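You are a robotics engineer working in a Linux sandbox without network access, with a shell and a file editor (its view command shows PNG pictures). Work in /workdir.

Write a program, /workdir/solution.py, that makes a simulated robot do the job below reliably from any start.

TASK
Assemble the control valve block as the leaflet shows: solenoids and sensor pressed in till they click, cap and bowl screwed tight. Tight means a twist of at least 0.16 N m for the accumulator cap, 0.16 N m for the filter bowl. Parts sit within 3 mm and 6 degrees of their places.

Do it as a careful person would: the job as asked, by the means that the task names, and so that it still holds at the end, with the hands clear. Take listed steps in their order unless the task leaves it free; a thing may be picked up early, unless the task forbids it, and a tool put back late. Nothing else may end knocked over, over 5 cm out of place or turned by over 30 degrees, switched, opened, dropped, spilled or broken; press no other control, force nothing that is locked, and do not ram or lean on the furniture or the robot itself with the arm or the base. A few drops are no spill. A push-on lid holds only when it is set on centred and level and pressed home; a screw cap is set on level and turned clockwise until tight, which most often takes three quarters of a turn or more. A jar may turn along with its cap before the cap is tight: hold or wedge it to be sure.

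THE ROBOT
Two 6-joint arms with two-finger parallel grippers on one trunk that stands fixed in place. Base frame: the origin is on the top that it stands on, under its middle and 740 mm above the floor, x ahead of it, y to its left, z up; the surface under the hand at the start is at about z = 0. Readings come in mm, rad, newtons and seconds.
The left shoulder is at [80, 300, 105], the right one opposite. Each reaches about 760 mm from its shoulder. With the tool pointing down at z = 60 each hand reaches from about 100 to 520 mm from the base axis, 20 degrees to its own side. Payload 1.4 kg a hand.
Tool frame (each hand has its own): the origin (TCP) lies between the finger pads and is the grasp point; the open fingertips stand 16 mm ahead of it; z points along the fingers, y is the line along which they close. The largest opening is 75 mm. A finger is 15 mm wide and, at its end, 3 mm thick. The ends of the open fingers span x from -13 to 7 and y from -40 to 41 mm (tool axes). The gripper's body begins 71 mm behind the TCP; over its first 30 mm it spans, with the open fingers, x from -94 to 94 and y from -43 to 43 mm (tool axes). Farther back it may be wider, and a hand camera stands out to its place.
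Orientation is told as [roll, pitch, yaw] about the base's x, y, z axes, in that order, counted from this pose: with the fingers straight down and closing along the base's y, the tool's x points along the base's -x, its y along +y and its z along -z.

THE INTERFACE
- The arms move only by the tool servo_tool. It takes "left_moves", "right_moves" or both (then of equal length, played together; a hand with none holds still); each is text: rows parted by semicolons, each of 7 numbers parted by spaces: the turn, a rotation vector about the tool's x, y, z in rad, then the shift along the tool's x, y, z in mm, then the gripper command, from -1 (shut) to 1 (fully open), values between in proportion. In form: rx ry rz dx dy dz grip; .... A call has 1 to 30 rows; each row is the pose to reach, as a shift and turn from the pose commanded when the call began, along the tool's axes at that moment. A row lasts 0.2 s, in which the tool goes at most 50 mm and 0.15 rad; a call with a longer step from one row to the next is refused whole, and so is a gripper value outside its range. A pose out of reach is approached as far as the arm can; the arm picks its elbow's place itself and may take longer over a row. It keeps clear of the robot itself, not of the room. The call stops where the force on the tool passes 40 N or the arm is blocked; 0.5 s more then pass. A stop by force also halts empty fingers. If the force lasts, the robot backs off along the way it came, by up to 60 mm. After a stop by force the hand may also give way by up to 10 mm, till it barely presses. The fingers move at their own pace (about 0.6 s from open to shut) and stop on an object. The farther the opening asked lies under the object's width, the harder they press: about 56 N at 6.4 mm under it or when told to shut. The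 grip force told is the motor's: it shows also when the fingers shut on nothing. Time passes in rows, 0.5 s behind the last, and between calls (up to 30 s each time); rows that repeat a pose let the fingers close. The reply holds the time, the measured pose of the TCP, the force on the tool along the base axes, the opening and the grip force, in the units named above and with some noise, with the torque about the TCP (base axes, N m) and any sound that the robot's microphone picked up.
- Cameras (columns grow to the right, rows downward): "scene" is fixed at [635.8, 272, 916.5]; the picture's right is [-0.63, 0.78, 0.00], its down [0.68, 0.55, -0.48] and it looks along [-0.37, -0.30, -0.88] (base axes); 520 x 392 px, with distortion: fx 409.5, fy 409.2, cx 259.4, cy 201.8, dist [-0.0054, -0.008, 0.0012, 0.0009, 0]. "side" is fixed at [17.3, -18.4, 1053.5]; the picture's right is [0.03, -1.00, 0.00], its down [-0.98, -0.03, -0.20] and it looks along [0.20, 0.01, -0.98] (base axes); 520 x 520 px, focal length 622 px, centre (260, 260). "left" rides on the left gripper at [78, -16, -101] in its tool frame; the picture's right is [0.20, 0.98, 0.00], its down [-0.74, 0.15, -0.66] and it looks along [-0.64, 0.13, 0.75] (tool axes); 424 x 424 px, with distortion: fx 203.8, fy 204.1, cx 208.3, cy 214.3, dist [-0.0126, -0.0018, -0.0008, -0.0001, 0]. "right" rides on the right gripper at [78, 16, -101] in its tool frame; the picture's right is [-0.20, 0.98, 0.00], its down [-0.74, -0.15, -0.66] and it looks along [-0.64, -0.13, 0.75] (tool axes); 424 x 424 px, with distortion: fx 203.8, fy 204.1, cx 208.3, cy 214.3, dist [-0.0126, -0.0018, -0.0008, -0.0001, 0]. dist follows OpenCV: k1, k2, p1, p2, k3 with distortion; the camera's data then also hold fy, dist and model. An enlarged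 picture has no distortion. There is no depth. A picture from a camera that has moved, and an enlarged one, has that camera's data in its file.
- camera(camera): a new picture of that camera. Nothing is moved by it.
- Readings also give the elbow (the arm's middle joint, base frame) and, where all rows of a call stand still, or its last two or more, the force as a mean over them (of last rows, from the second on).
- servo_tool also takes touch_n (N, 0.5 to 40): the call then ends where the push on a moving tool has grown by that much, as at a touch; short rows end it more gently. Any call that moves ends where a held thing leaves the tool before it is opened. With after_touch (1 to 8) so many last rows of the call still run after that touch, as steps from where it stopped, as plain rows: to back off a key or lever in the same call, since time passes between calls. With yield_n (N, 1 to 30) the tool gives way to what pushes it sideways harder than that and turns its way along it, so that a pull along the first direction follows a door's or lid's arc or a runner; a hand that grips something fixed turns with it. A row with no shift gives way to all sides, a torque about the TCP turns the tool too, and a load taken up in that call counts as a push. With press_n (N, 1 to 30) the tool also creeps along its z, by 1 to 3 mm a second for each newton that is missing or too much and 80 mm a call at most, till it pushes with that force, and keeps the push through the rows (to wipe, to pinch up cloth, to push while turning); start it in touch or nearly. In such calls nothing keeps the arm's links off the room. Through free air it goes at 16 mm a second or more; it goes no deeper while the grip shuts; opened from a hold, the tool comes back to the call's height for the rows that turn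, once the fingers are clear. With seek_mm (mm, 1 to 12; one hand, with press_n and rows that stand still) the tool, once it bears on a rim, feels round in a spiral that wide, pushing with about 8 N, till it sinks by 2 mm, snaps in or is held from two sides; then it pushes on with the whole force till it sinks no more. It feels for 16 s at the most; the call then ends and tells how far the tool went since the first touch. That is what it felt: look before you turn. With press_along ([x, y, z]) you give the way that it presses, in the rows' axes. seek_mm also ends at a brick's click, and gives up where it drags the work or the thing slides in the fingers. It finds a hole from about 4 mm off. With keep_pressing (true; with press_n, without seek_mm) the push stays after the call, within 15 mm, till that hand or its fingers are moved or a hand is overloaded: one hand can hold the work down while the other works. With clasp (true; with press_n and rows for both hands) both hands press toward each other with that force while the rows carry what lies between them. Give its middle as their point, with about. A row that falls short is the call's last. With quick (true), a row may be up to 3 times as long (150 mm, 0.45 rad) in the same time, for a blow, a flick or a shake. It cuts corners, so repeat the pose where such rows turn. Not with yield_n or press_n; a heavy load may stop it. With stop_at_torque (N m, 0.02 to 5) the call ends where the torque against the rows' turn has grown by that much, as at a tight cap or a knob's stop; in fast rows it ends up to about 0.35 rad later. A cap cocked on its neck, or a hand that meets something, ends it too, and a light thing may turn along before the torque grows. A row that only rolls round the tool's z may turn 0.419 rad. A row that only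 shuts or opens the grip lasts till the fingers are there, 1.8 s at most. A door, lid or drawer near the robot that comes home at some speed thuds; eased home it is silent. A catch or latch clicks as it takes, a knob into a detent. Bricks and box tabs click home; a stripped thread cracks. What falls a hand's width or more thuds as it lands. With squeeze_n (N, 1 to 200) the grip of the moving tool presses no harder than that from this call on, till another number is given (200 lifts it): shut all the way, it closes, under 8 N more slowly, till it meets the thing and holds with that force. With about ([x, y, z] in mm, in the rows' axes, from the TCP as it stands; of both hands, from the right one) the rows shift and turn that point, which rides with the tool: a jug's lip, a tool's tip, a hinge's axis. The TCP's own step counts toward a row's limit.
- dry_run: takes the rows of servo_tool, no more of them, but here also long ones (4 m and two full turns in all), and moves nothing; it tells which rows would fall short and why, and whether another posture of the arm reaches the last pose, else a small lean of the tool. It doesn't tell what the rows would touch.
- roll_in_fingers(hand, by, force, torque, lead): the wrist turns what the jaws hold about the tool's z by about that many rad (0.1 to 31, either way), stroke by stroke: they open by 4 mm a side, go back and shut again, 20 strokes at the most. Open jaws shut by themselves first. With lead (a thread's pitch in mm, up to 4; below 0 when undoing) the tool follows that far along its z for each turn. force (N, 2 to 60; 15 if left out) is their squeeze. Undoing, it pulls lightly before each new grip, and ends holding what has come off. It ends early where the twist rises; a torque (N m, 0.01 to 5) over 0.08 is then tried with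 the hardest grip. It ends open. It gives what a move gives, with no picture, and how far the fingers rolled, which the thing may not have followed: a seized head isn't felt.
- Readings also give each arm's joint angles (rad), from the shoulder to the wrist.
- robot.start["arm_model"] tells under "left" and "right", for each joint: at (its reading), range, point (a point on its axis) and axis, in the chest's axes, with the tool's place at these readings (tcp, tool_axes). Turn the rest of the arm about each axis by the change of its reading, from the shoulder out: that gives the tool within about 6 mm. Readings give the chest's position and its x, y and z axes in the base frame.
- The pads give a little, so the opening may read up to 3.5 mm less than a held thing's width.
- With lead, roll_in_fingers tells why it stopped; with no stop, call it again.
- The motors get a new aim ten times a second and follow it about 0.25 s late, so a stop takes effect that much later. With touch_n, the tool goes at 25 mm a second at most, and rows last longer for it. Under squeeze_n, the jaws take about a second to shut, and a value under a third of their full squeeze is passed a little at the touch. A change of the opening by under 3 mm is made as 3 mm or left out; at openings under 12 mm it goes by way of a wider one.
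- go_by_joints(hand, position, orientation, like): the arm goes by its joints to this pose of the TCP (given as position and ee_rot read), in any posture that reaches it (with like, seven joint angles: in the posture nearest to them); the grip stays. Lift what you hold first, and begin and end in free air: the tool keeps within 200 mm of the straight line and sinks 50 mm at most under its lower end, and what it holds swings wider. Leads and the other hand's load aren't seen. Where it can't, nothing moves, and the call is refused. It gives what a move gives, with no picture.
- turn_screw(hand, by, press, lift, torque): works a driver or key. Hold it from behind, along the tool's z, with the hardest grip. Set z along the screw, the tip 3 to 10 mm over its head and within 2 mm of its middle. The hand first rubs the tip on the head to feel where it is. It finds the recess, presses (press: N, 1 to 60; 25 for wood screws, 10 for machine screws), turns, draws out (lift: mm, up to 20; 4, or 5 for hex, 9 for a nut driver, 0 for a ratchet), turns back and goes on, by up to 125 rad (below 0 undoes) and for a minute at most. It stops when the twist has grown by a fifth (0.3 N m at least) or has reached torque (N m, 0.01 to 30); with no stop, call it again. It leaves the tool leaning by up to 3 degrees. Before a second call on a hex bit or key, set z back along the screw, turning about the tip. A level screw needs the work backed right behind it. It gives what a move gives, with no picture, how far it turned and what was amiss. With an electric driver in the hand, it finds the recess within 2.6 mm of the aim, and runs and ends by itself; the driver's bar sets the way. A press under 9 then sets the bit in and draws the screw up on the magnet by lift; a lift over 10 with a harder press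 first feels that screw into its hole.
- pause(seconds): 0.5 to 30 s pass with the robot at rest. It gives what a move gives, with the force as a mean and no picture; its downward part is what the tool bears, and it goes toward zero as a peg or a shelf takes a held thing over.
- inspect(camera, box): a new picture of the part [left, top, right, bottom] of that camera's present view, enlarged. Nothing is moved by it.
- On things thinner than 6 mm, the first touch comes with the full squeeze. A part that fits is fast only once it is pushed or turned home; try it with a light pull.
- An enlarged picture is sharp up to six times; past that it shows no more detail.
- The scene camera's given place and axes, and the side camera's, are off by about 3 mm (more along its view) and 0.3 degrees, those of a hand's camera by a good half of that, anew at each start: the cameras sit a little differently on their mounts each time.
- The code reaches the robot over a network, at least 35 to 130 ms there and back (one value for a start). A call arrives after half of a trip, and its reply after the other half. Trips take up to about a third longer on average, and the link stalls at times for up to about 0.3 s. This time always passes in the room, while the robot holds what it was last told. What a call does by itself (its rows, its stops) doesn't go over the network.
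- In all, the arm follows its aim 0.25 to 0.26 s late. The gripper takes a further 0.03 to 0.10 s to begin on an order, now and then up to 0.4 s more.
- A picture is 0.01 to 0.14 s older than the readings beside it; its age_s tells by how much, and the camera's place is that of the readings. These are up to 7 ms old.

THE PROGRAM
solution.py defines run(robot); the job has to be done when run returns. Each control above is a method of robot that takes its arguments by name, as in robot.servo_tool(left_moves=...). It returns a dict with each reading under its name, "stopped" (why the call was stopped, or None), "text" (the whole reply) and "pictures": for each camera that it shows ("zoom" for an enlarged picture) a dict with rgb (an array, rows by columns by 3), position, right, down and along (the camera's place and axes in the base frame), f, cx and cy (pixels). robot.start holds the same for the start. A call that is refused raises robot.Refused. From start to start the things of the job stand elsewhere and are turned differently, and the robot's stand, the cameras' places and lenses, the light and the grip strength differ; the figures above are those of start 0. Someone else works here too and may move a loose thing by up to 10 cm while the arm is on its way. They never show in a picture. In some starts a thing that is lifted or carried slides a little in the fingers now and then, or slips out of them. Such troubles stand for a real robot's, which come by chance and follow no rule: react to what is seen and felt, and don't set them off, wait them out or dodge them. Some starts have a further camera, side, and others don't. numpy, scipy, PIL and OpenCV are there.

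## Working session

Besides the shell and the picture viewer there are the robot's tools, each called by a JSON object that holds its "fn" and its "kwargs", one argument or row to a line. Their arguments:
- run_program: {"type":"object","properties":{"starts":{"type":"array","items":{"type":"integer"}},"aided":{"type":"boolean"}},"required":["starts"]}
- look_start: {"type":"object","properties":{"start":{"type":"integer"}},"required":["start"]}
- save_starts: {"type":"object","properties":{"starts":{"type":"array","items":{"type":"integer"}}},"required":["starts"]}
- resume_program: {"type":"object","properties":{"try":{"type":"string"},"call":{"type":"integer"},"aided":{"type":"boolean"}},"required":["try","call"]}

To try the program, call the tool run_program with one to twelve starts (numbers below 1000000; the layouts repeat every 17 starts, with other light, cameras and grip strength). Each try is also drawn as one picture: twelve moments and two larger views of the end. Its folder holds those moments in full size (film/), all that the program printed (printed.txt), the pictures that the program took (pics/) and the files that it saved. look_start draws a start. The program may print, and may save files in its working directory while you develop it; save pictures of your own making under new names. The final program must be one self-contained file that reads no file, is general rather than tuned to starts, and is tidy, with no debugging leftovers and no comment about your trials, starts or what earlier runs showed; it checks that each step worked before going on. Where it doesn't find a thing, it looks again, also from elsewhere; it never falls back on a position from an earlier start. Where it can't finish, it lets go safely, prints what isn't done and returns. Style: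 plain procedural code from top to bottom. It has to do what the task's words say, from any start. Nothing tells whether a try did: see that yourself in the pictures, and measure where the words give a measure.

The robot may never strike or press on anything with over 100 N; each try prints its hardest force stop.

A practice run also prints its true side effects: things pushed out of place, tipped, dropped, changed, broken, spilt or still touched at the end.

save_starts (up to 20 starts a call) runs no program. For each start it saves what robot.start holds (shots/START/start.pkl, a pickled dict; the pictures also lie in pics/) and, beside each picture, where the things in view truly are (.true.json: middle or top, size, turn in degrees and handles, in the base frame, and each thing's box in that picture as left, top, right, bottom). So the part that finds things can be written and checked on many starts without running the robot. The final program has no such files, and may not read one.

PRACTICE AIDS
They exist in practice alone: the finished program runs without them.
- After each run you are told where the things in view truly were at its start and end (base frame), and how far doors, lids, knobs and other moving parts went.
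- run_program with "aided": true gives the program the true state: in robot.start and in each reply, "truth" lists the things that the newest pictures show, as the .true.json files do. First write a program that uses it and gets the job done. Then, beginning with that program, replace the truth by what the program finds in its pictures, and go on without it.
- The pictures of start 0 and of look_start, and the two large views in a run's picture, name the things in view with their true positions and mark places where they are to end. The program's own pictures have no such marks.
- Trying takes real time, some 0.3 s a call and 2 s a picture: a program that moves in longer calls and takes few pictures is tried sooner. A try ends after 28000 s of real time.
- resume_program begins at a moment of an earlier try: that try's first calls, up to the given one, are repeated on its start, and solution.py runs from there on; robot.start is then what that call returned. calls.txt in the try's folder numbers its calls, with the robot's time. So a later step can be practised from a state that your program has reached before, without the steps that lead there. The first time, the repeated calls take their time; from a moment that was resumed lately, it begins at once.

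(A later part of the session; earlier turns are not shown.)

```bash
cd /workdir/runs/012_start0; cat printed.txt; cut -c1-260 notes.txt
```

```text
55 block [308.01 -44.58   0.01] [('bowl', array([367.  , 160.42])), ('cartridge', array([175.  ,  52.42])), ('solenoid', array([175.  , -43.58])), ('solenoid', array([ 340.  , -280.58])), ('blue', array([403.  ,  88.42])), ('cap', array([475.  , 274.42])), ('g
55 ===== piston left [ 0.31  0.51  1.56  0.71  1.57 -0.  ] [ 0.77  0.26  1.71  0.8   1.57 -0.  ]
58 examine piston merit 0.22 moved [-0.53 -0.44  0.44] at [480.47 162.99   0.44] tilt [-0.13 -0.14] share 0.68
62 examine piston merit 0.24 moved [ 0.4  -0.   -0.36] at [480.87 162.98   0.08] tilt [-0.18 -0.15] share 0.68
64 miss [0.02 0.08 0.42 0.04 0.09 0.35] lag [ 1.51 -0.38 -1.6 ]
65 width 22.5 55.8
69 regard change [-0.42  0.04 -0.43] [-0.01 -0.26  0.  ] share 0.72 y [ 0.68  0.36 13.98] axis [-0.36 -0.   -0.93] block [ 0.16 -0.36  0.08  0.03 -0.03  0.05]
69    rel [-3.23  1.22 17.14] [ 0.1  -0.27]
72 regard change [0.5  0.07 0.37] [-0.01 -0.06  0.  ] share 0.75 y [ 1.19  0.43 14.34] axis [-0.36 -0.   -0.93] block [ 0.78  0.37 -0.02  0.01  0.01  0.19]
72    rel [-0.51 -0.99 11.18] [-0.25  0.2 ]
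75 regard change [ 0.04 -0.11 -0.39] [ 0.02  0.02 -0.01] share 0.75 y [ 1.22  0.33 13.95] axis [-0.36 -0.   -0.93] block [ 0.77  0.56 -0.33  0.06  0.05  0.16]
75    rel [-0.79 -0.58  3.1 ] [-0.21  0.07]
78 regard change [ 0.13 -0.07 -0.02] [ 0.02 -0.14 -0.01] share 0.73 y [ 1.4   0.27 13.91] axis [-0.35 -0.   -0.94] block [ 0.24  0.3  -0.25  0.04  0.04  0.1 ]
78    rel [1.13 1.2  1.88] [-0.14 -0.03]
79 down foot [ 2.42  0.07 10.77] lag [ 1.6   0.55 -2.26] F [-0.3  0.3 -0.1] w 22.5 (None, [])
80 down foot [ 2.28 -0.27 10.47] lag [ 1.8   0.85 -4.96] F [ 0.9 -0.9  4.3] w 22.5 (None, [])
81 down foot [ 2.3  -0.19 10.37] lag [ 1.8   0.75 -7.86] F [ 0.2 -1.2  5.9] w 22.5 (None, [])
82 down foot [2.77 0.04 9.96] lag [  1.3    0.35 -10.46] F [ 0.1 -0.7  6.1] w 22.5 (None, [])
83 down foot [ 2.7  -0.18  9.86] lag [0. 0. 0.] F [-0.7  0.4  7.1] w 22.5 (None, [])
84 down foot [ 2.72 -0.28  9.56] lag [ 0.1  0.  -2.7] F [ 0.3 -0.4  8.3] w 22.5 (None, [])
85 down foot [ 2.92 -0.37  9.46] lag [ 0.   0.  -5.6] F [-0.5  0.  10.1] w 22.5 (None, [])
86 down foot [ 2.78 -0.37  9.25] lag [ 0.3 -0.3 -8.4] F [-1.2  1.1  9.1] w 22.5 (None, [])
88 regard change [-0.49  0.45 -0.09] [-0.05  0.05  0.02] share 0.78 y [ 0.89  0.7  13.83] axis [-0.36 -0.   -0.93] block [ 0.52  0.4  -1.15  0.11  0.1   0.09]
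88    rel [ 3.01 -0.38  0.49] [-1.35  1.52]
92 ===== cartridge right [1.26 0.24 1.91 0.62 1.57 0.  ] [0.72 0.2  1.74 0.84 1.57 0.  ]
96 examine cartridge merit 0.62 moved [-0.02 -1.12  0.01] at [174.98  51.3    0.01] tilt [ 0.01 -0.  ] share 0.83
100 examine cartridge merit 0.56 moved [-0.45  0.12 -0.  ] at [174.53  51.43   0.01] tilt [0.01 0.02] share 0.83
102 miss [ 0.12  0.15  1.01  0.18 -0.    0.12] lag [ 0.28  1.34 -0.9 ]
103 width 26.5 56.1
107 regard change [-0.4   0.82  0.06] [-0.07 -0.01  0.02] share 0.80 y [-0.01  0.72 14.1 ] axis [-0.36 -0.   -0.93] block [ 0.16 -0.08  0.08  0.03  0.05 -0.01]
107    rel [-2.06 -1.33 14.56] [0.08 0.09]
110 regard change [-0.21  0.06 -0.25] [ 0.09 -0.02 -0.03] share 0.79 y [-0.21  0.82 13.85] axis [-0.36  0.   -0.93] block [ 0.49 -0.35 -0.24 -0.02  0.05 -0.09]
110    rel [ 0.59  0.94 13.62] [-0.45 -0.33]
113 regard change [ 0.26 -0.1  -0.52] [-0.    0.03  0.  ] share 0.81 y [ 0.04  0.71 13.34] axis [-0.36  0.   -0.93] block [ 0.01 -0.09  0.02 -0.01  0.02 -0.02]
113    rel [-0.14  0.22  2.79] [0.08 0.17]
116 regard change [ 0.01  0.   -0.  ] [-0.02  0.01  0.01] share 0.81 y [ 0.05  0.71 13.34] axis [-0.36  0.   -0.93] block [ 0.02 -0.07  0.03 -0.    0.02 -0.02]
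116    rel [-0.16  0.2   2.77] [0.1  0.16]
117 down foot [ 0.21  0.58 10.87] lag [ 1.04  0.11 -2.06] F [-0.3  0.  -1. ] w 26.5 (None, [])
118 down foot [0.24 0.76 8.56] lag [ 1.04 -0.09 -2.76] F [-3.7 -2.2  1.2] w 26.5 (None, [])
119 down foot [0.18 0.33 5.27] lag [ 1.14  0.31 -2.46] F [0.7 1.3 0.4] w 26.5 (None, [])
120 down foot [0.36 0.06 3.29] lag [ 1.04  0.61 -3.46] F [-0.6 -0.5  0.6] w 26.5 (None, [])
121 down foot [ 0.64 -0.01  0.38] lag [ 0.74  0.61 -3.56] F [0.6 0.1 4.1] w 26.5 (None, [])
122 down foot [0.24 0.48 0.49] lag [ 1.24  0.21 -6.66] F [0.4 0.1 4.5] w 26.5 (None, [])
124 regard change [ 0.23 -0.03  1.06] [-0.01 -0.13  0.  ] share 0.77 y [ 0.32  0.67 14.38] axis [-0.36  0.   -0.93] block [-0.15 -0.04 -0.32 -0.01  0.05 -0.01]
124    rel [  0.59   0.53 -10.17] [-0.27 -0.1 ]
128 ===== sensor right [ 1.24  0.08  2.1   0.93  1.07 -1.51] [ 0.56 -0.08  2.11  0.61  1.57  0.  ]
131 examine sensor merit 0.36 moved [-0.59 -0.   -0.02] at [105.41 -19.58  -0.02] tilt [-0.   -0.14] share 0.88
137 examine sensor merit 0.30 moved [ 1.06 -0.01 -0.06] at [106.47 -19.59  -0.08] tilt [-0.06 -0.11] share 0.91
142 miss [-0.15 -0.29  0.89  0.06 -0.19  0.  ] lag [0.79 0.91 0.82]
143 width 16.5 56.1
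147 regard change [-2.23  1.06  0.29] [-0.47 -0.16  0.25] share 0.84 y [-1.03  1.55 15.77] axis [-0.48 -0.01 -0.88] block [ 0.51 -0.46 -0.15 -0.02  0.02 -0.1 ]
147    rel [-3.37  1.62 17.92] [ 0.73 -0.19]
150 regard change [-0.84 -0.78 -0.02] [ 0.05 -0.19 -0.03] share 0.92 y [-1.8   0.79 15.72] axis [-0.48 -0.01 -0.88] block [ 0.55 -0.72 -0.   -0.05 -0.01 -0.08]
150    rel [3.76 1.37 8.47] [-0.41 -0.17]
153 regard change [-0.07  0.31  0.06] [ 0.06 -0.24 -0.03] share 0.92 y [-1.79  1.12 15.74] axis [-0.47 -0.   -0.88] block [-0.14  0.06  0.27 -0.   -0.    0.  ]
153    rel [-0.13 -0.98  1.21] [-0.02  0.18]
156 regard change [ 0.03 -0.23  0.06] [-0.02  0.04  0.01] share 0.91 y [-1.76  0.88 15.8 ] axis [-0.47 -0.   -0.88] block [-0.2   0.09  0.18 -0.02  0.    0.02]
156    rel [-0.15 -1.    1.49] [0.02 0.16]
157 down foot [ 1.35 -0.78  1.14] lag [0.92 0.47 0.91] F [1.8 1.3 1.4] w 16.5 (None, [])
158 down foot [ 0.8  -0.57 -1.56] lag [1.52 0.27 0.61] F [-0.1 -0.5  0.1] w 16.5 (None, [])
159 down foot [ 0.62  0.13 -2.44] lag [ 1.72 -0.33 -1.49] F [ 1.1  0.2 -0.2] w 16.5 (None, [])
160 down foot [ 0.31 -0.11 -6.21] lag [ 2.12 -0.03 -0.69] F [ 1.2 -0.2 -0.6] w 16.5 (None, [])
161 down foot [ 0.85 -0.32 -8.8 ] lag [ 1.62  0.17 -1.09] F [0.  0.4 0.2] w 16.5 (None, [])
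162 down foot [  0.51   0.58 -10.9 ] lag [ 2.02 -0.73 -1.99] F [-1.2 -1.2  1.9] w 16.5 (None, [])
163 down foot [  0.86  -0.31 -11.19] lag [ 1.72  0.17 -4.69] F [-1.7  0.2  7.2] w 16.5 (None, [])
164 press foot [  0.53   0.5  -11.42] lag [0. 0. 0.] F [-2.5 -0.6 10.1] w 16.5 (None, [])
164 on: [335.3, -134.7, 83.1]
right_ee_rot: [-0.04, -0.522, 0.62]
right_contact_force: [-2.5, -0.6, 10.1]
right_mean force: [-1.9, -1.03, 9.47]
right_wrist_torque: [-0.1, 0.12, 0.0]
right_grip_width: 16.5
right_grasp_force: 56.0
right_joint angles: [0.552, -0.103, 0.0, 2.131, 0.59, 1.578, -0.058]
right_elbow: [54.0, -303.9, 368.0]
right joints allow a turn about the tool's z of: [2.269, -2.094]
chest position: [-0.0, -0.1, 105.0]
chest axes: [[1.0, 0.0, 0.0001], [0.0, 1.0, 0.0], [-0.0001, 0.0, 1.0]]
165 press foot [  0.83   0.65 -13.07] lag [0. 0. 0.] F [-6.3 -3.9 19.1] w 16.5 (None, [])
165 
right_ee_rot: [-0.042, -0.543, 0.619]
right_contact_force: [-6.3, -3.9, 19.1]
right_mean force: [-5.83, -3.33, 17.83]
right_wrist_torque: [-0.06, 0.22, 0.03]
right_grip_width: 16.5
right_grasp_force: 55.7
right_joint angles: [0.552, -0.12, 0.0, 2.162, 0.555, 1.578, -0.058]
right_elbow: [50.0, -306.1, 367.1]
right joints allow a turn about the tool's z of: [2.269, -2.094]
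chest position: [-0.0, -0.1, 105.0]
chest axes: [[1.0, 0.0, 0.0002], [0.0, 1.0, -0.0001], [-0.0002, 0.0001, 1.0]]
heard: snap
166 press foot [  0.85   0.58 -17.06] lag [0. 0. 0.] F [-11.8  -7.1  29.2] w 16.5 (None, [])
166 5.2, 77.2]
right_ee_rot: [-0.042, -0.555, 0.618]
right_contact_force: [-11.8, -7.1, 29.2]
right_mean force: [-10.6, -6.84, 28.16]
right_wrist_torque: [-0.04, 0.26, 0.04]
right_grip_width: 16.5
right_grasp_force: 55.5
right_joint angles: [0.552, -0.129, 0.0, 2.189, 0.525, 1.578, -0.058]
right_elbow: [48.1, -307.1, 367.0]
right joints allow a turn about the tool's z of: [2.269, -2.094]
chest position: [-0.0, -0.1, 105.0]
chest axes: [[1.0, 0.0, 0.0003], [0.0, 1.0, -0.0001], [-0.0003, 0.0001, 1.0]]
168 regard change [ 0.66 -0.16 -0.51] [ 0.17  1.52 -0.11] share 0.74 y [-1.64  0.8  15.58] axis [-0.5  -0.   -0.87] block None
172 ===== green right [0.55 0.64 1.25 1.   1.57 0.  ] [1.   0.43 1.5  0.96 1.57 0.  ]
175 examine green merit 0.59 moved [ 2.51 -0.36 -0.32] at [444.51 -64.94  -0.32] tilt [-0.    0.08] share 0.82
181 examine green merit 0.56 moved [ 0.26 -0.43  0.05] at [444.77 -65.37  -0.27] tilt [0.05 0.08] share 0.80
182 miss [ 0.14  0.02 -1.3  -0.15  0.43 -0.07] lag [-0.77  0.55  2.9 ]
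183 width 6.5 55.7
187 regard change [ 0.21  1.68 -0.02] [-0.32  0.24  0.07] share 0.77 y [ 1.05  1.02 16.09] axis [-0.25 -0.   -0.97] block [-0.12 -0.04  0.4   0.02 -0.03  0.01]
187    rel [ 0.13 -0.1  12.36] [0.91 1.16]
190 regard change [0.14 0.13 0.11] [-0.14  0.13  0.04] share 0.74 y [ 1.11  1.05 16.23] axis [-0.26 -0.   -0.97] block [-0.25  0.05  0.21  0.    0.02  0.01]
190    rel [0.36 0.19 7.18] [-0.01 -0.3 ]
193 regard change [ 0.13 -0.65 -0.3 ] [ 0.1   0.61 -0.03] share 0.73 y [ 0.84  0.47 16.03] axis [-0.27 -0.   -0.96] block [-0.17 -0.08  0.41 -0.01 -0.03  0.05]
193    rel [ 0.14 -0.3   2.8 ] [0.39 0.34]
196 regard change [-0.01 -0.05  0.24] [ 0.07  0.27 -0.02] share 0.71 y [ 0.66  0.47 16.32] axis [-0.27 -0.   -0.96] block [-0.32  0.    0.4  -0.01 -0.01  0.06]
196    rel [ 0.14 -0.43  2.5 ] [0.53 0.71]
197 down foot [-0.38 -0.56 -6.11] lag [-1.76  0.01  5.9 ] F [1.2 1.4 0.8] w 6.5 (None, [])
198 down foot [ 0.27 -0.01 -8.71] lag [-2.26 -0.39  5.5 ] F [0.6 0.3 1.1] w 6.5 (None, [])
199 down foot [  0.52  -0.32 -11.  ] lag [-2.36  0.01  4.8 ] F [1.7 1.5 0.7] w 6.5 (None, [])
200 down foot [  0.62  -0.14 -14.5 ] lag [-2.46 -0.19  5.3 ] F [0.7 0.5 1. ] w 6.5 (None, [])
201 down foot [  0.77  -0.38 -17.89] lag [-2.56  0.01  5.7 ] F [0.3 0.4 0.6] w 6.5 (None, [])
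202 down foot [  0.3   -0.01 -20.6 ] lag [-2.06 -0.39  5.4 ] F [0.7 0.8 0.1] w 6.5 (None, [])
203 down foot [  0.19   0.38 -23.62] lag [-1.76 -0.79  5.4 ] F [0.4 1.2 0.3] w 6.5 (None, [])
204 down foot [  0.52  -0.35 -26.9 ] lag [-2.06 -0.09  5.7 ] F [0.9 1.2 1.9] w 6.5 (None, [])
205 down foot [  0.65  -0.2  -29.49] lag [-2.16 -0.19  5.3 ] F [1.1 1.4 0.7] w 6.5 (None, [])
206 down foot [  0.69  -0.08 -32.7 ] lag [-2.06 -0.29  5.5 ] F [-0.2  0.3  0.4] w 6.5 (None, [])
207 down foot [  0.23   0.3  -35.5 ] lag [-1.56 -0.59  5.3 ] F [0.9 0.2 0.1] w 6.5 (None, [])
209 regard change [-0.03  0.63 -0.01] [-0.38 -0.03  0.11] share 0.29 y [ 0.66  0.83 16.3 ] axis [-0.27 -0.01 -0.96] block [-0.35  0.39  0.22 -0.01 -0.05  0.08]
209    rel [ -0.21   0.28 -29.3 ] [ 0.49 -0.09]
213 ===== red left [ 0.1  -0.33  2.37  0.85  1.57 -0.  ] [ 0.97  0.37  1.59  0.94  1.57 -0.  ]
217 examine red merit 0.60 moved [-1.3  -1.09  3.27] at [257.7  279.33   3.27] tilt [ 0.1  -0.14] share 0.74
221 examine red merit 0.45 moved [-0.39 -0.77  0.36] at [257.31 278.56   3.63] tilt [ 0.01 -0.1 ] share 0.64
222 miss [ 0.3  -0.11 -0.4  -0.18 -0.15  0.24] lag [-2.3  -1.49 -1.81]
223 width 6.8 55.7
227 regard change [0.09 0.87 0.01] [-0.05 -0.03  0.01] share 0.60 y [ 0.88  0.71 15.47] axis [-0.25  0.   -0.97] block [-0.65 -0.38  0.2   0.09  0.04 -0.1 ]
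227    rel [ 3.21  1.26 16.77] [-0.17 -0.18]
230 regard change [ 0.16 -0.28 -0.14] [ 0.06  0.15 -0.01] share 0.59 y [ 0.93  0.47 15.36] axis [-0.25  0.   -0.97] block [-0.78 -0.26  0.6   0.04  0.01 -0.07]
230    rel [-1.47  1.18  5.3 ] [ 0.33 -0.71]
233 regard change [-0.22  0.52  0.28] [ 0.08  0.12 -0.02] share 0.60 y [ 0.64  1.04 15.66] axis [-0.25  0.   -0.97] block [ 0.09  0.1   0.35  0.04 -0.03 -0.01]
233    rel [-1.1  -0.96  3.24] [0.03 0.36]
236 regard change [-0.07 -0.34  0.23] [ 0.02  0.04 -0.  ] share 0.60 y [ 0.55  0.71 15.9 ] axis [-0.25  0.   -0.97] block [0.81 0.71 0.02 0.06 0.01 0.12]
236    rel [-0.95 -0.76  3.86] [0.08 0.19]
237 down foot [-0.39 -1.93 -2.26] lag [-0.11  0.5  -0.67] F [ 0.5 -0.6 -0.3] w 6.8 (None, [])
238 down foot [-0.36 -1.9  -5.56] lag [-0.11  0.5  -0.37] F [ 0.2 -0.2  0.7] w 6.8 (None, [])
239 down foot [-0.5  -1.52 -8.25] lag [ 0.09  0.3  -0.67] F [ 0.1 -0.7  0.6] w 6.8 (None, [])
240 down foot [ -0.88  -1.11 -11.34] lag [ 0.59  0.1  -0.57] F [ 0.6 -0.7  1.1] w 6.8 (None, [])
241 down foot [  0.29  -0.87 -13.72] lag [-0.51 -0.2  -1.17] F [-0.2 -0.2 -0.3] w 6.8 (None, [])
242 down foot [  0.04  -0.83 -17.92] lag [-0.21 -0.2   0.03] F [ 0.5 -1.   0.4] w 6.8 (None, [])
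243 down foot [  0.46  -0.81 -20.32] lag [-0.61 -0.2  -0.57] F [-0.4  0.2  0.6] w 6.8 (None, [])
244 down foot [  0.39  -0.49 -22.51] lag [-0.51 -0.5  -1.37] F [-0.4 -0.4 -0.1] w 6.8 (None, [])
245 down foot [  0.32  -0.96 -25.72] lag [-0.41  0.   -1.17] F [0.7 0.7 1.1] w 6.8 (None, [])
246 down foot [  0.86  -0.78 -28.51] lag [-0.81 -0.2  -1.37] F [0.7 0.2 0. ] w 6.8 (None, [])
247 down foot [  0.59  -0.7  -30.91] lag [-0.61 -0.2  -1.97] F [-0.1  0.   0.8] w 6.8 (None, [])
248 down foot [  0.52  -1.07 -34.72] lag [-0.51  0.2  -1.17] F [-0.3 -0.2  0.4] w 6.8 (None, [])
250 regard change [ 0.31 -0.05 -0.14] [-0.01 -0.1   0.  ] share 0.22 y [ 0.92  0.65 15.75] axis [-0.25  0.   -0.97] block [ 0.43  0.47 -0.07  0.07 -0.03  0.07]
250    rel [  0.58  -0.65 -28.56] [-0.17  0.33]
254 ===== solenoid left [ 1.25  0.21  1.95  0.61  1.57 -0.  ] [ 0.88  0.09  1.9   0.79  1.57 -0.  ]
257 examine solenoid merit 0.54 moved [-1.16 -0.78 -0.19] at [173.84 -44.36  -0.19] tilt [-0.07  0.08] share 0.71
264 examine solenoid merit 0.49 moved [ 1.47 -0.   -0.13] at [175.31 -44.36  -0.32] tilt [-0.  0.] share 0.70
266 miss [ 0.19 -0.08  0.26 -0.07 -0.04 -0.08] lag [-0.88 -0.8  -0.45]
267 width 27.5 56.2
271 regard change [-0.21 -0.05 -0.03] [ 0.21  0.71 -0.07] share 0.73 y [ 0.89  0.71 14.15] axis [-0.37 -0.01 -0.93] block [ 0.49  0.63  0.28  0.02 -0.02  0.08]
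271    rel [ 0.07  0.62 11.61] [ 0.78 -1.75]
274 regard change [ 0.19 -0.11  0.03] [ 0.03  0.17 -0.01] share 0.74 y [ 1.03  0.61 14.2 ] axis [-0.37 -0.01 -0.93] block [ 0.32  0.44  0.31 -0.01 -0.    0.1 ]
274    rel [-1.56  1.23  8.79] [ 0.13 -0.29]
277 regard change [-0.29  0.08 -0.  ] [-0.01  0.06  0.  ] share 0.76 y [ 0.72  0.68 14.21] axis [-0.37 -0.01 -0.93] block [ 0.13  0.22 -0.08  0.04  0.02  0.07]
277    rel [0.89 0.12 3.51] [-0.28  0.17]
280 regard change [-0.09  0.37 -0.11] [-0.04 -0.05  0.02] share 0.72 y [ 0.64  1.04 14.08] axis [-0.37 -0.01 -0.93] block [ 0.45  0.36  0.11  0.01 -0.02  0.09]
280    rel [0.6  0.46 2.2 ] [-0.23  0.07]
281 down foot [-0.13  0.51 18.39] lag [ 0.78 -2.07  4.69] F [-2.3  2.3 -2.1] w 27.5 (None, [])
282 down foot [ 0.71  0.26 18.2 ] lag [-0.02 -1.87  1.89] F [ 0.1  0.6 -0.6] w 27.5 (None, [])
283 down foot [ 0.75 -0.01 15.19] lag [-0.02 -1.57  1.89] F [ 0.   0.4 -1.1] w 27.5 (None, [])
284 down foot [ 1.59 -0.12 13.2 ] lag [-0.82 -1.47  0.89] F [ 0.6 -1.8  0.1] w 27.5 (None, [])
285 down foot [-0.3   0.09  8.29] lag [ 1.08 -1.57  2.79] F [-1.9  1.4 -2.2] w 27.5 (None, [])
286 down foot [1.08 0.29 7.01] lag [-0.22 -1.87  1.09] F [ 0.1  0.8 -0.2] w 27.5 (None, [])
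287 down foot [ 1.28 -0.23  3.5 ] lag [-0.42 -1.27  1.59] F [-0.4  0.   0.6] w 27.5 (None, [])
288 down foot [ 1.17  0.74 -0.28] lag [-0.32 -2.17  2.39] F [ 0.2 -0.5 -0.8] w 27.5 (None, [])
289 down foot [ 1.07 -0.12 -1.89] lag [-0.12 -1.37  0.99] F [ 1.  -1.6 -0.3] w 27.5 (None, [])
290 down foot [ 0.48 -0.06 -4.  ] lag [ 0.48 -1.47  0.09] F [ 0.5 -0.6  0. ] w 27.5 (None, [])
291 down foot [ 1.17 -0.26 -5.  ] lag [-0.22 -1.37 -1.91] F [-0.9  0.4  1.8] w 27.5 (None, [])
292 press foot [ 0.9  -0.33 -6.19] lag [0. 0. 0.] F [-1.1  0.   9.2] w 27.5 (None, [])
292 ion: [245.0, -484.1, 165.0]
right_ee_rot: [-0.056, -0.302, -0.703]
right_contact_force: [0.4, 0.2, 0.2]
right_mean force: [0.38, -0.14, -0.11]
right_wrist_torque: [0.0, 0.0, 0.0]
right_grip_width: 16.5
right_grasp_force: 0.1
right_joint angles: [-0.749, -0.145, 0.0, 1.792, 1.19, 1.613, -0.044]
right_elbow: [47.1, -287.9, 366.0]
left joints allow a turn about the tool's z of: [2.094, -2.094]
chest position: [-0.0, -0.1, 105.0]
chest axes: [[1.0, 0.0, 0.0001], [0.0, 1.0, 0.0], [-0.0001, 0.0, 1.0]]
293 press foot [ 1.53 -1.21 -7.97] lag [0. 0. 0.] F [-3.8  3.5 16.5] w 27.2 (None, [])
293 -484.1, 165.0]
right_ee_rot: [-0.056, -0.302, -0.703]
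right_contact_force: [0.3, 0.2, 0.2]
right_mean force: [0.12, -0.07, -0.06]
right_wrist_torque: [0.0, 0.0, 0.03]
right_grip_width: 16.5
right_grasp_force: 0.0
right_joint angles: [-0.749, -0.145, 0.0, 1.792, 1.19, 1.613, -0.044]
right_elbow: [47.1, -287.9, 366.0]
left joints allow a turn about the tool's z of: [2.094, -2.094]
chest position: [-0.0, -0.1, 105.0]
chest axes: [[1.0, 0.0, 0.0002], [0.0, 1.0, 0.0], [-0.0002, 0.0, 1.0]]
heard: snap
294 press foot [  2.28  -2.04 -12.61] lag [0. 0. 0.] F [-8.3  6.8 27.7] w 27.2 (None, [])
294 [245.0, -484.1, 165.0]
right_ee_rot: [-0.056, -0.302, -0.703]
right_contact_force: [0.0, -1.4, 0.1]
right_mean force: [0.33, -0.26, 0.13]
right_wrist_torque: [-0.03, -0.01, 0.01]
right_grip_width: 16.5
right_grasp_force: 0.1
right_joint angles: [-0.749, -0.145, 0.0, 1.792, 1.19, 1.613, -0.044]
right_elbow: [47.1, -287.9, 366.0]
left joints allow a turn about the tool's z of: [2.094, -2.094]
chest position: [-0.0, -0.1, 105.0]
chest axes: [[1.0, 0.0, 0.0003], [0.0, 1.0, 0.0], [-0.0003, 0.0, 1.0]]
296 regard change [ 0.66 -0.42 -0.46] [-0.5   0.23  0.24] share 0.57 y [ 1.22  0.41 13.65] axis [-0.38 -0.02 -0.93] block None
```

```bash
cd /workdir && ls -la src dev runs && cat src/a_base.py
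```

```text
dev:
total 132
drwxr-xr-x 2 agent agent 4096 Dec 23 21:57 .
drwxr-xr-x 9 agent agent 4096 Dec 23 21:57 ..
-rw-r--r-- 1 agent agent  970 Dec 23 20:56 basic.py
-rw-r--r-- 1 agent agent 1427 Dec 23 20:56 e1.py
-rw-r--r-- 1 agent agent 1120 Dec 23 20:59 e2.py
-rw-r--r-- 1 agent agent 2688 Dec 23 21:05 e3.py
-rw-r--r-- 1 agent agent 1978 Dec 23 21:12 e4.py
-rw-r--r-- 1 agent agent 1421 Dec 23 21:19 e5.py
-rw-r--r-- 1 agent agent 5317 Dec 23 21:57 e6.py
-rw-r--r-- 1 agent agent 1278 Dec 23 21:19 fake.py
-rw-r--r-- 1 agent agent 1897 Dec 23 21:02 fit0.py
-rw-r--r-- 1 agent agent 2760 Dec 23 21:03 geo.py
-rw-r--r-- 1 agent agent 1776 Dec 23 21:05 kin.py
-rw-r--r-- 1 agent agent 2477 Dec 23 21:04 kin0.py
-rwxr-xr-x 1 agent agent  110 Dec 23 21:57 mk.sh
-rw-r--r-- 1 agent agent 2416 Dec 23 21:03 pnp.py
-rw-r--r-- 1 agent agent 1308 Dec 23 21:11 prof.py
-rw-r--r-- 1 agent agent 2905 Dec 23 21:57 replay.py
-rw-r--r-- 1 agent agent 1039 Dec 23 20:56 shim.py
-rw-r--r-- 1 agent agent 1086 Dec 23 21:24 t1.py
-rw-r--r-- 1 agent agent 1691 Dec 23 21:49 t10.py
-rw-r--r-- 1 agent agent 1473 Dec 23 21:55 t11.py
-rw-r--r-- 1 agent agent  955 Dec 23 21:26 t2.py
-rw-r--r-- 1 agent agent  821 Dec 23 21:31 t3.py
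-rw-r--r-- 1 agent agent 4160 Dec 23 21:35 t4.py
-rw-r--r-- 1 agent agent 1266 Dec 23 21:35 t5.py
-rw-r--r-- 1 agent agent 2138 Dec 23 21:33 t6.py
-rw-r--r-- 1 agent agent  771 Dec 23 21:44 t7.py
-rw-r--r-- 1 agent agent 1081 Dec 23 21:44 t8.py
-rw-r--r-- 1 agent agent 1178 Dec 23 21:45 t9.py
-rw-r--r-- 1 agent agent 1083 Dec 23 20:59 util.py

runs:
total 120
drwxr-xr-x 30 agent agent 4096 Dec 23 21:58 .
drwxr-xr-x  9 agent agent 4096 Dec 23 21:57 ..
drwxr-xr-x  4 agent agent 4096 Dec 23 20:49 002_start0
drwxr-xr-x  4 agent agent 4096 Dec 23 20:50 003_start1
drwxr-xr-x  3 agent agent 4096 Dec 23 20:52 004_start8
drwxr-xr-x  4 agent agent 4096 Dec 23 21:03 006_start0
drwxr-xr-x  4 agent agent 4096 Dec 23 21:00 007_start1
drwxr-xr-x  4 agent agent 4096 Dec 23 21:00 007_start13
drwxr-xr-x  4 agent agent 4096 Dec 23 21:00 007_start17
drwxr-xr-x  4 agent agent 4096 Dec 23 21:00 007_start2
drwxr-xr-x  4 agent agent 4096 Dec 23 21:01 007_start4
drwxr-xr-x  4 agent agent 4096 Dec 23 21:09 008_start17
drwxr-xr-x  4 agent agent 4096 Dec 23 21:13 009_start1
drwxr-xr-x  4 agent agent 4096 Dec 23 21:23 010_start0
drwxr-xr-x  4 agent agent 4096 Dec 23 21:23 010_start1
drwxr-xr-x  4 agent agent 4096 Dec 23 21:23 010_start3
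drwxr-xr-x  4 agent agent 4096 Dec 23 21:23 010_start8
drwxr-xr-x  4 agent agent 4096 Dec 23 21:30 011_start10
drwxr-xr-x  4 agent agent 4096 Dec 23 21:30 011_start11
drwxr-xr-x  4 agent agent 4096 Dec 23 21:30 011_start12
drwxr-xr-x  4 agent agent 4096 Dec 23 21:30 011_start13
drwxr-xr-x  4 agent agent 4096 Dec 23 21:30 011_start14
drwxr-xr-x  4 agent agent 4096 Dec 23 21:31 011_start15
drwxr-xr-x  4 agent agent 4096 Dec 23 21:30 011_start2
drwxr-xr-x  4 agent agent 4096 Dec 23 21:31 011_start4
drwxr-xr-x  4 agent agent 4096 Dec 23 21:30 011_start5
drwxr-xr-x  4 agent agent 4096 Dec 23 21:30 011_start6
drwxr-xr-x  4 agent agent 4096 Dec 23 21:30 011_start7
drwxr-xr-x  4 agent agent 4096 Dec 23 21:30 011_start9
drwxr-xr-x  4 agent agent 4096 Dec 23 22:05 012_start0

src:
total 68
drwxr-xr-x 2 agent agent  4096 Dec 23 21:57 .
drwxr-xr-x 9 agent agent  4096 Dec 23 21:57 ..
-rw-r--r-- 1 agent agent 10441 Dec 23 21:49 a_base.py
-rw-r--r-- 1 agent agent 12426 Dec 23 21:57 b_pics.py
-rw-r--r-- 1 agent agent 12262 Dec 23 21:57 b_pics2.py
-rw-r--r-- 1 agent agent  4283 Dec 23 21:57 c_move.py
-rw-r--r-- 1 agent agent  7461 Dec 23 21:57 d_plan.py
-rw-r--r-- 1 agent agent  4084 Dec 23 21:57 e_find.py
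"""Assemble the control valve block as its leaflet shows.

Lengths are mm and angles rad. A pose is a 4 x 4 matrix in the base frame. The hand cameras
find everything; the block is also their target for calibrating the arms.
"""
from functools import lru_cache
from types import SimpleNamespace

import cv2
import numpy as np
from scipy.spatial.transform import Rotation

HANDS = ('left', 'right')
SIDE = {'left': 1.0, 'right': -1.0}
UP = np.array([0.0, 0.0, 1.0])


# ---------------------------------------------------------------- the things

def spool_profile(r, colour):
    groove = 0.6 * r
    outline = [(0, 0), (r - 1, 0), (r, 1), (r, 10), (groove, 10), (groove, 14), (r, 14), (r, 21), (groove, 21),
               (groove, 25), (r, 25), (r, 32), (4, 32), (4, 55), (3, 56), (0, 56)]
    return [(a, z, colour) for a, z in outline]


# Every part is a turned shape: (radius, height, colour of the face that starts there), from foot to top.
PROFILES = {
    'piston': [(0, 0, 'steel'), (10.5, 0, 'steel'), (12, 1.5, 'steel'), (12, 5, 'dark'), (12, 8, 'steel'),
               (12, 26, 'dark'), (12, 29, 'steel'), (12, 32.5, 'steel'), (10.5, 34, 'steel'), (0, 34, 'steel')],
    'cap': [(0, 0, 'slate'), (19.5, 0, 'slate'), (19.5, 26, 'slate'), (17.5, 28, 'slate'), (0, 28, 'slate')],
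    'cartridge': [(0, 0, 'dark'), (13, 0, 'dark'), (14, 1, 'dark'), (14, 3, 'dark'), (13.4, 3, 'orange'),
                  (13.4, 42, 'dark'), (14, 42, 'dark'), (14, 44, 'dark'), (13, 45, 'dark'), (0, 45, 'dark')],
    'bowl': [(0, 0, 'dark'), (22.5, 0, 'dark'), (22.5, 50, 'dark'), (20.5, 52, 'dark'), (0, 52, 'dark')],
    'sensor': [(0, 0, 'brass'), (3.3, 0, 'brass'), (4, 0.7, 'brass'), (4, 12, 'brass'), (10.5, 12, 'brass'),
               (10.5, 20, 'brass'), (9, 20, 'white'), (9, 35.5, 'white'), (8.5, 36, 'white'), (6, 36, 'white'),
               (6, 44, 'white'), (0, 44, 'white')],
    'green': spool_profile(7, 'green'),
    'red': spool_profile(5, 'red'),
    'blue': spool_profile(8, 'blue'),
    'yellow': spool_profile(6, 'yellow'),
    'solenoid': [(0, 0, 'olive'), (9.3, 0, 'olive'), (10, 0.7, 'olive'), (10, 6, 'olive'), (14, 6, 'olive'),
                 (14, 35.5, 'dark'), (14, 42.3, 'dark'), (12.4, 44, 'dark'), (7, 44, 'dark'), (7, 53, 'dark'),
                 (0, 53, 'dark')],
}
RADIUS = {kind: max(v[0] for v in profile) for kind, profile in PROFILES.items()}
HEIGHT = {kind: profile[-1][1] for kind, profile in PROFILES.items()}

# The block's own frame lies on its top face; x points from the row of bores to the row of necks.
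BLOCK_TOP = 56.0
BLOCK_FACE = (-55.0, 60.7, -111.8, 111.8)
BLOCK_PLATE = (-72.0, 76.0, -136.0, 136.0)
PLATE_TOP = 18.0
BORES = {'green': (-31.0, 81.0), 'red': (-31.0, 27.0), 'blue': (-31.0, -27.0), 'yellow': (-31.0, -81.0)}
ACCUMULATOR, FILTER, SENSOR_PORT = (31.0, 75.0), (31.0, -8.0), (31.0, -82.0)
NECK_TOP = 10.0
RACK_DEPTH = 21.0                           # so much of a spool is hidden where it stands in the rack
LEAFLET = (420.0, 193.0, 265.0)             # its width, and the depth and height of its sloping face
RING_TINT = {'green': (-1.0, -0.4, -0.9), 'red': (0.0, -1.0, -1.0), 'blue': (-1.0, -0.7, 0.0),
             'yellow': (0.1, -0.1, -1.0)}

S = SimpleNamespace()       # all that is known about this start; filled by run()


class Trouble(Exception):
    """A step did not work."""


# ---------------------------------------------------------------- geometry

def unit(v):
    return v / (np.linalg.norm(v, axis=-1, keepdims=True) + 1e-12)


def turn(vector):
    return cv2.Rodrigues(np.asarray(vector, float))[0]


def turn_vector(R):
    return Rotation.from_matrix(R).as_rotvec()


def about_x(a):
    return np.array([[1, 0, 0], [0, np.cos(a), -np.sin(a)], [0, np.sin(a), np.cos(a)]])


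def about_y(a):
    return np.array([[np.cos(a), 0, np.sin(a)], [0, 1, 0], [-np.sin(a), 0, np.cos(a)]])


def about_z(a):
    return np.array([[np.cos(a), -np.sin(a), 0], [np.sin(a), np.cos(a), 0], [0, 0, 1]])


def pose(position=(0, 0, 0), R=np.eye(3)):
    T = np.eye(4)
    T[:3, :3], T[:3, 3] = R, position
    return T


def inverse(T):
    return pose(-T[:3, :3].T @ T[:3, 3], T[:3, :3].T)


def carry(T, points):
    return np.asarray(points, float) @ T[:3, :3].T + T[:3, 3]


def nudged(T, step):
    """T shifted by step[:3] and turned by step[3:] about its own origin, both in base axes."""
    return pose(T[:3, 3] + step[:3], turn(step[3:]) @ T[:3, :3])


def difference(T, origin):
    """The step that nudges origin to T."""
    return np.r_[T[:3, 3] - origin[:3, 3], turn_vector(T[:3, :3] @ origin[:3, :3].T)]


def raised(T, height):
    return pose(T[:3, 3] + height * UP, T[:3, :3])


def turned_about(T, point, vector):
    R = turn(vector)
    return pose(point + R @ (T[:3, 3] - point), R @ T[:3, :3])


def swing(a, b):
    """The shortest turn from direction a to direction b, as a vector."""
    axis = np.cross(a, b)
    if np.linalg.norm(axis) < 1e-9:
        axis = np.cross(a, [0.6, 0.8, 0.0])
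    return unit(axis) * np.arccos(np.clip(a @ b, -1, 1))


def circle(centre, radius, count):
    """Points on a level circle and its anticlockwise tangents."""
    a = np.arange(count) * 2 * np.pi / count
    out = np.c_[np.cos(a), np.sin(a), 0 * a]
    return np.asarray(centre, float) + radius * out, np.cross(UP, out)


def segment(start, end, count):
    start, end = np.array(start, float), np.array(end, float)
    return start + np.outer((np.arange(count) + 0.5) / count, end - start), np.tile(unit(end - start), (count, 1))


# ---------------------------------------------------------------- the arms

DOWN = np.diag([-1.0, 1.0, -1.0])
MIRROR = np.diag([1.0, -1.0, 1.0, 1.0])
ARM_BASE = np.array([60.0, 300.0, 105.0])       # of the left arm; the right one is its mirror image
UPPER_ARM, FOREARM, WRIST, HAND = 264.0, np.array([-60.0, 0.0, 245.0]), 74.0, np.array([44.0, 0.0, 166.3])
JOINT_LOW = np.array([-2.5, -1.45, 0.55, -1.47, 0.3, -1.97])
JOINT_HIGH = np.array([2.5, 1.95, 2.95, 1.47, 2.85, 1.97])
TIP = np.array([1.0, 0.0, 15.0])                # between the fingertips, in the tool frame


def arm_base(hand):
    return ARM_BASE * [1, SIDE[hand], 1]


def tool_pose(hand, q):
    R = about_z(-q[0])
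    p = ARM_BASE + R @ [20.0, 0, 0]
    for angle, link in zip(q[1:4], (UPPER_ARM * UP, FOREARM, WRIST * UP)):
        R = R @ about_y(angle)
        p = p + R @ link
    R = R @ about_x(-q[4]) @ about_y(q[5]) @ about_x(np.pi / 2)
    T = pose(p + R @ HAND, R)
    return T if hand == 'left' else MIRROR @ T @ MIRROR


def joint_angles(hand, T):
    """The six joint angles for a tool pose; out of reach, the elbow comes out straight."""
    T = T if hand == 'left' else MIRROR @ T @ MIRROR
    wrist = T[:3, 3] - T[:3, :3] @ HAND - ARM_BASE
    q1 = -np.arctan2(wrist[1], wrist[0])
    R = about_z(q1) @ T[:3, :3]
    q5 = np.arccos(np.clip(-R[1, 2], -1, 1))
    pitch = np.arctan2(R[0, 2], R[2, 2]) % (2 * np.pi)
    out, up = np.hypot(*wrist[:2]) - 20 - WRIST * np.sin(pitch), wrist[2] - WRIST * np.cos(pitch)
    fore = np.linalg.norm(FOREARM)
    bend = np.arccos(np.clip((out ** 2 + up ** 2 - UPPER_ARM ** 2 - fore ** 2) / (2 * UPPER_ARM * fore), -1, 1))
    q2 = np.arctan2(out, up) - np.arctan2(fore * np.sin(bend), UPPER_ARM + fore * np.cos(bend))
    q3 = bend + np.arctan2(-FOREARM[0], FOREARM[2])
    roll = about_x(q5) @ about_y(-pitch) @ R @ about_x(-np.pi / 2)
    return np.array([q1, q2, q3, pitch - q2 - q3, q5, np.arctan2(roll[0, 2], roll[0, 0])])


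# The estimate holds the block's x, y and yaw, then for each arm: six joint offsets, the shift and
# turn of its foot, and the shift and turn of its camera's mount.
ARM_TERMS = {'left': slice(3, 21), 'right': slice(21, 39)}
ARM_GUESS = np.r_[0, 0, -0.01, 0.013, 0.003, 0.002, 1.5, 0, -4, 0, -0.015, 0, np.zeros(6)]
ARM_SPREAD = np.r_[0.007, 0.004, 0.007, 0.045, 0.025, 0.04, 10, 3, 3, 0.004, 0.004, 0.004,
                   np.full(3, 1.5), np.full(3, 0.003)]
JOINT_SCATTER = np.array([0.0016, 0.0008, 0.0007, 0.001, 0.0008, 0.0008])


def joint_errors(hand, q, estimate):
    """How far the joints stand from their readings: their offsets, and their sag under the arm's weight."""
    wrist = 1.66 * np.sin(q[1] + q[2] + q[3]) - 0.14 * np.cos(q[5])
    elbow = wrist + 5.1 * np.sin(q[1] + q[2] - 0.24)
    shoulder = elbow + 8.2 * np.sin(q[1])
    sag = np.array([0, 0.85 * shoulder, 1.5 * elbow, 2.8 * wrist + 1.4 * np.tanh(10 * wrist), 0, 0]) / 1000
    return estimate[ARM_TERMS[hand]][:6] + sag


def foot_error(hand, estimate):
    foot = pose(arm_base(hand))
    return nudged(foot, estimate[ARM_TERMS[hand]][6:12]) @ inverse(foot)


def true_pose(hand, read, estimate):
    q = joint_angles(hand, read)
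    return foot_error(hand, estimate) @ tool_pose(hand, q + joint_errors(hand, q, estimate))


def motor_angles(hand, T):
    """What the joints must read for the tool to be truly at T."""
    q = joint_angles(hand, inverse(foot_error(hand, S.estimate)) @ T)
    return q - joint_errors(hand, q - joint_errors(hand, q, S.estimate), S.estimate)


def reach_margin(hand, T):
    q = motor_angles(hand, T)
    return min((q - JOINT_LOW).min(), (JOINT_HIGH - q).min())


def block_pose(estimate=None):
    x, y, yaw = (S.estimate if estimate is None else estimate)[:3]
    return pose((x, y, BLOCK_TOP), about_z(yaw))


def hand_pose(hand):
    return true_pose(hand, S.arms[hand].read, S.estimate)


def take_readings(reply):
    for hand, arm in S.arms.items():
        turned = Rotation.from_euler('xyz', reply[hand + '_ee_rot']).as_matrix()
        arm.read = pose(reply[hand + '_position'], turned @ DOWN)
        arm.width = reply[hand + '_grip_width']
        arm.force = np.array(reply[hand + '_contact_force'])
        arm.torque = np.array(reply[hand + '_wrist_torque'])
    return reply


def stance(hand, tip, yaw, lean):
    """The tool pose with the fingertips at a point, yawed from the arm's own direction and leaning outward."""
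    out = np.asarray(tip, float) - arm_base(hand)
    R = about_z(np.arctan2(out[1], out[0]) + yaw) @ about_y(-lean) @ DOWN
    return pose(tip - R @ TIP, R)


def within_reach(hand, T):
    """T, leant outward about the fingertips no more than the joints need."""
    tip = carry(T, TIP)
    axis = unit(np.cross(tip - arm_base(hand), UP))
    for lean in np.arange(0, 1.0, 0.02):
        leant = turned_about(T, tip, lean * axis)
        if reach_margin(hand, leant) >= 0:
            return leant
    return None
```

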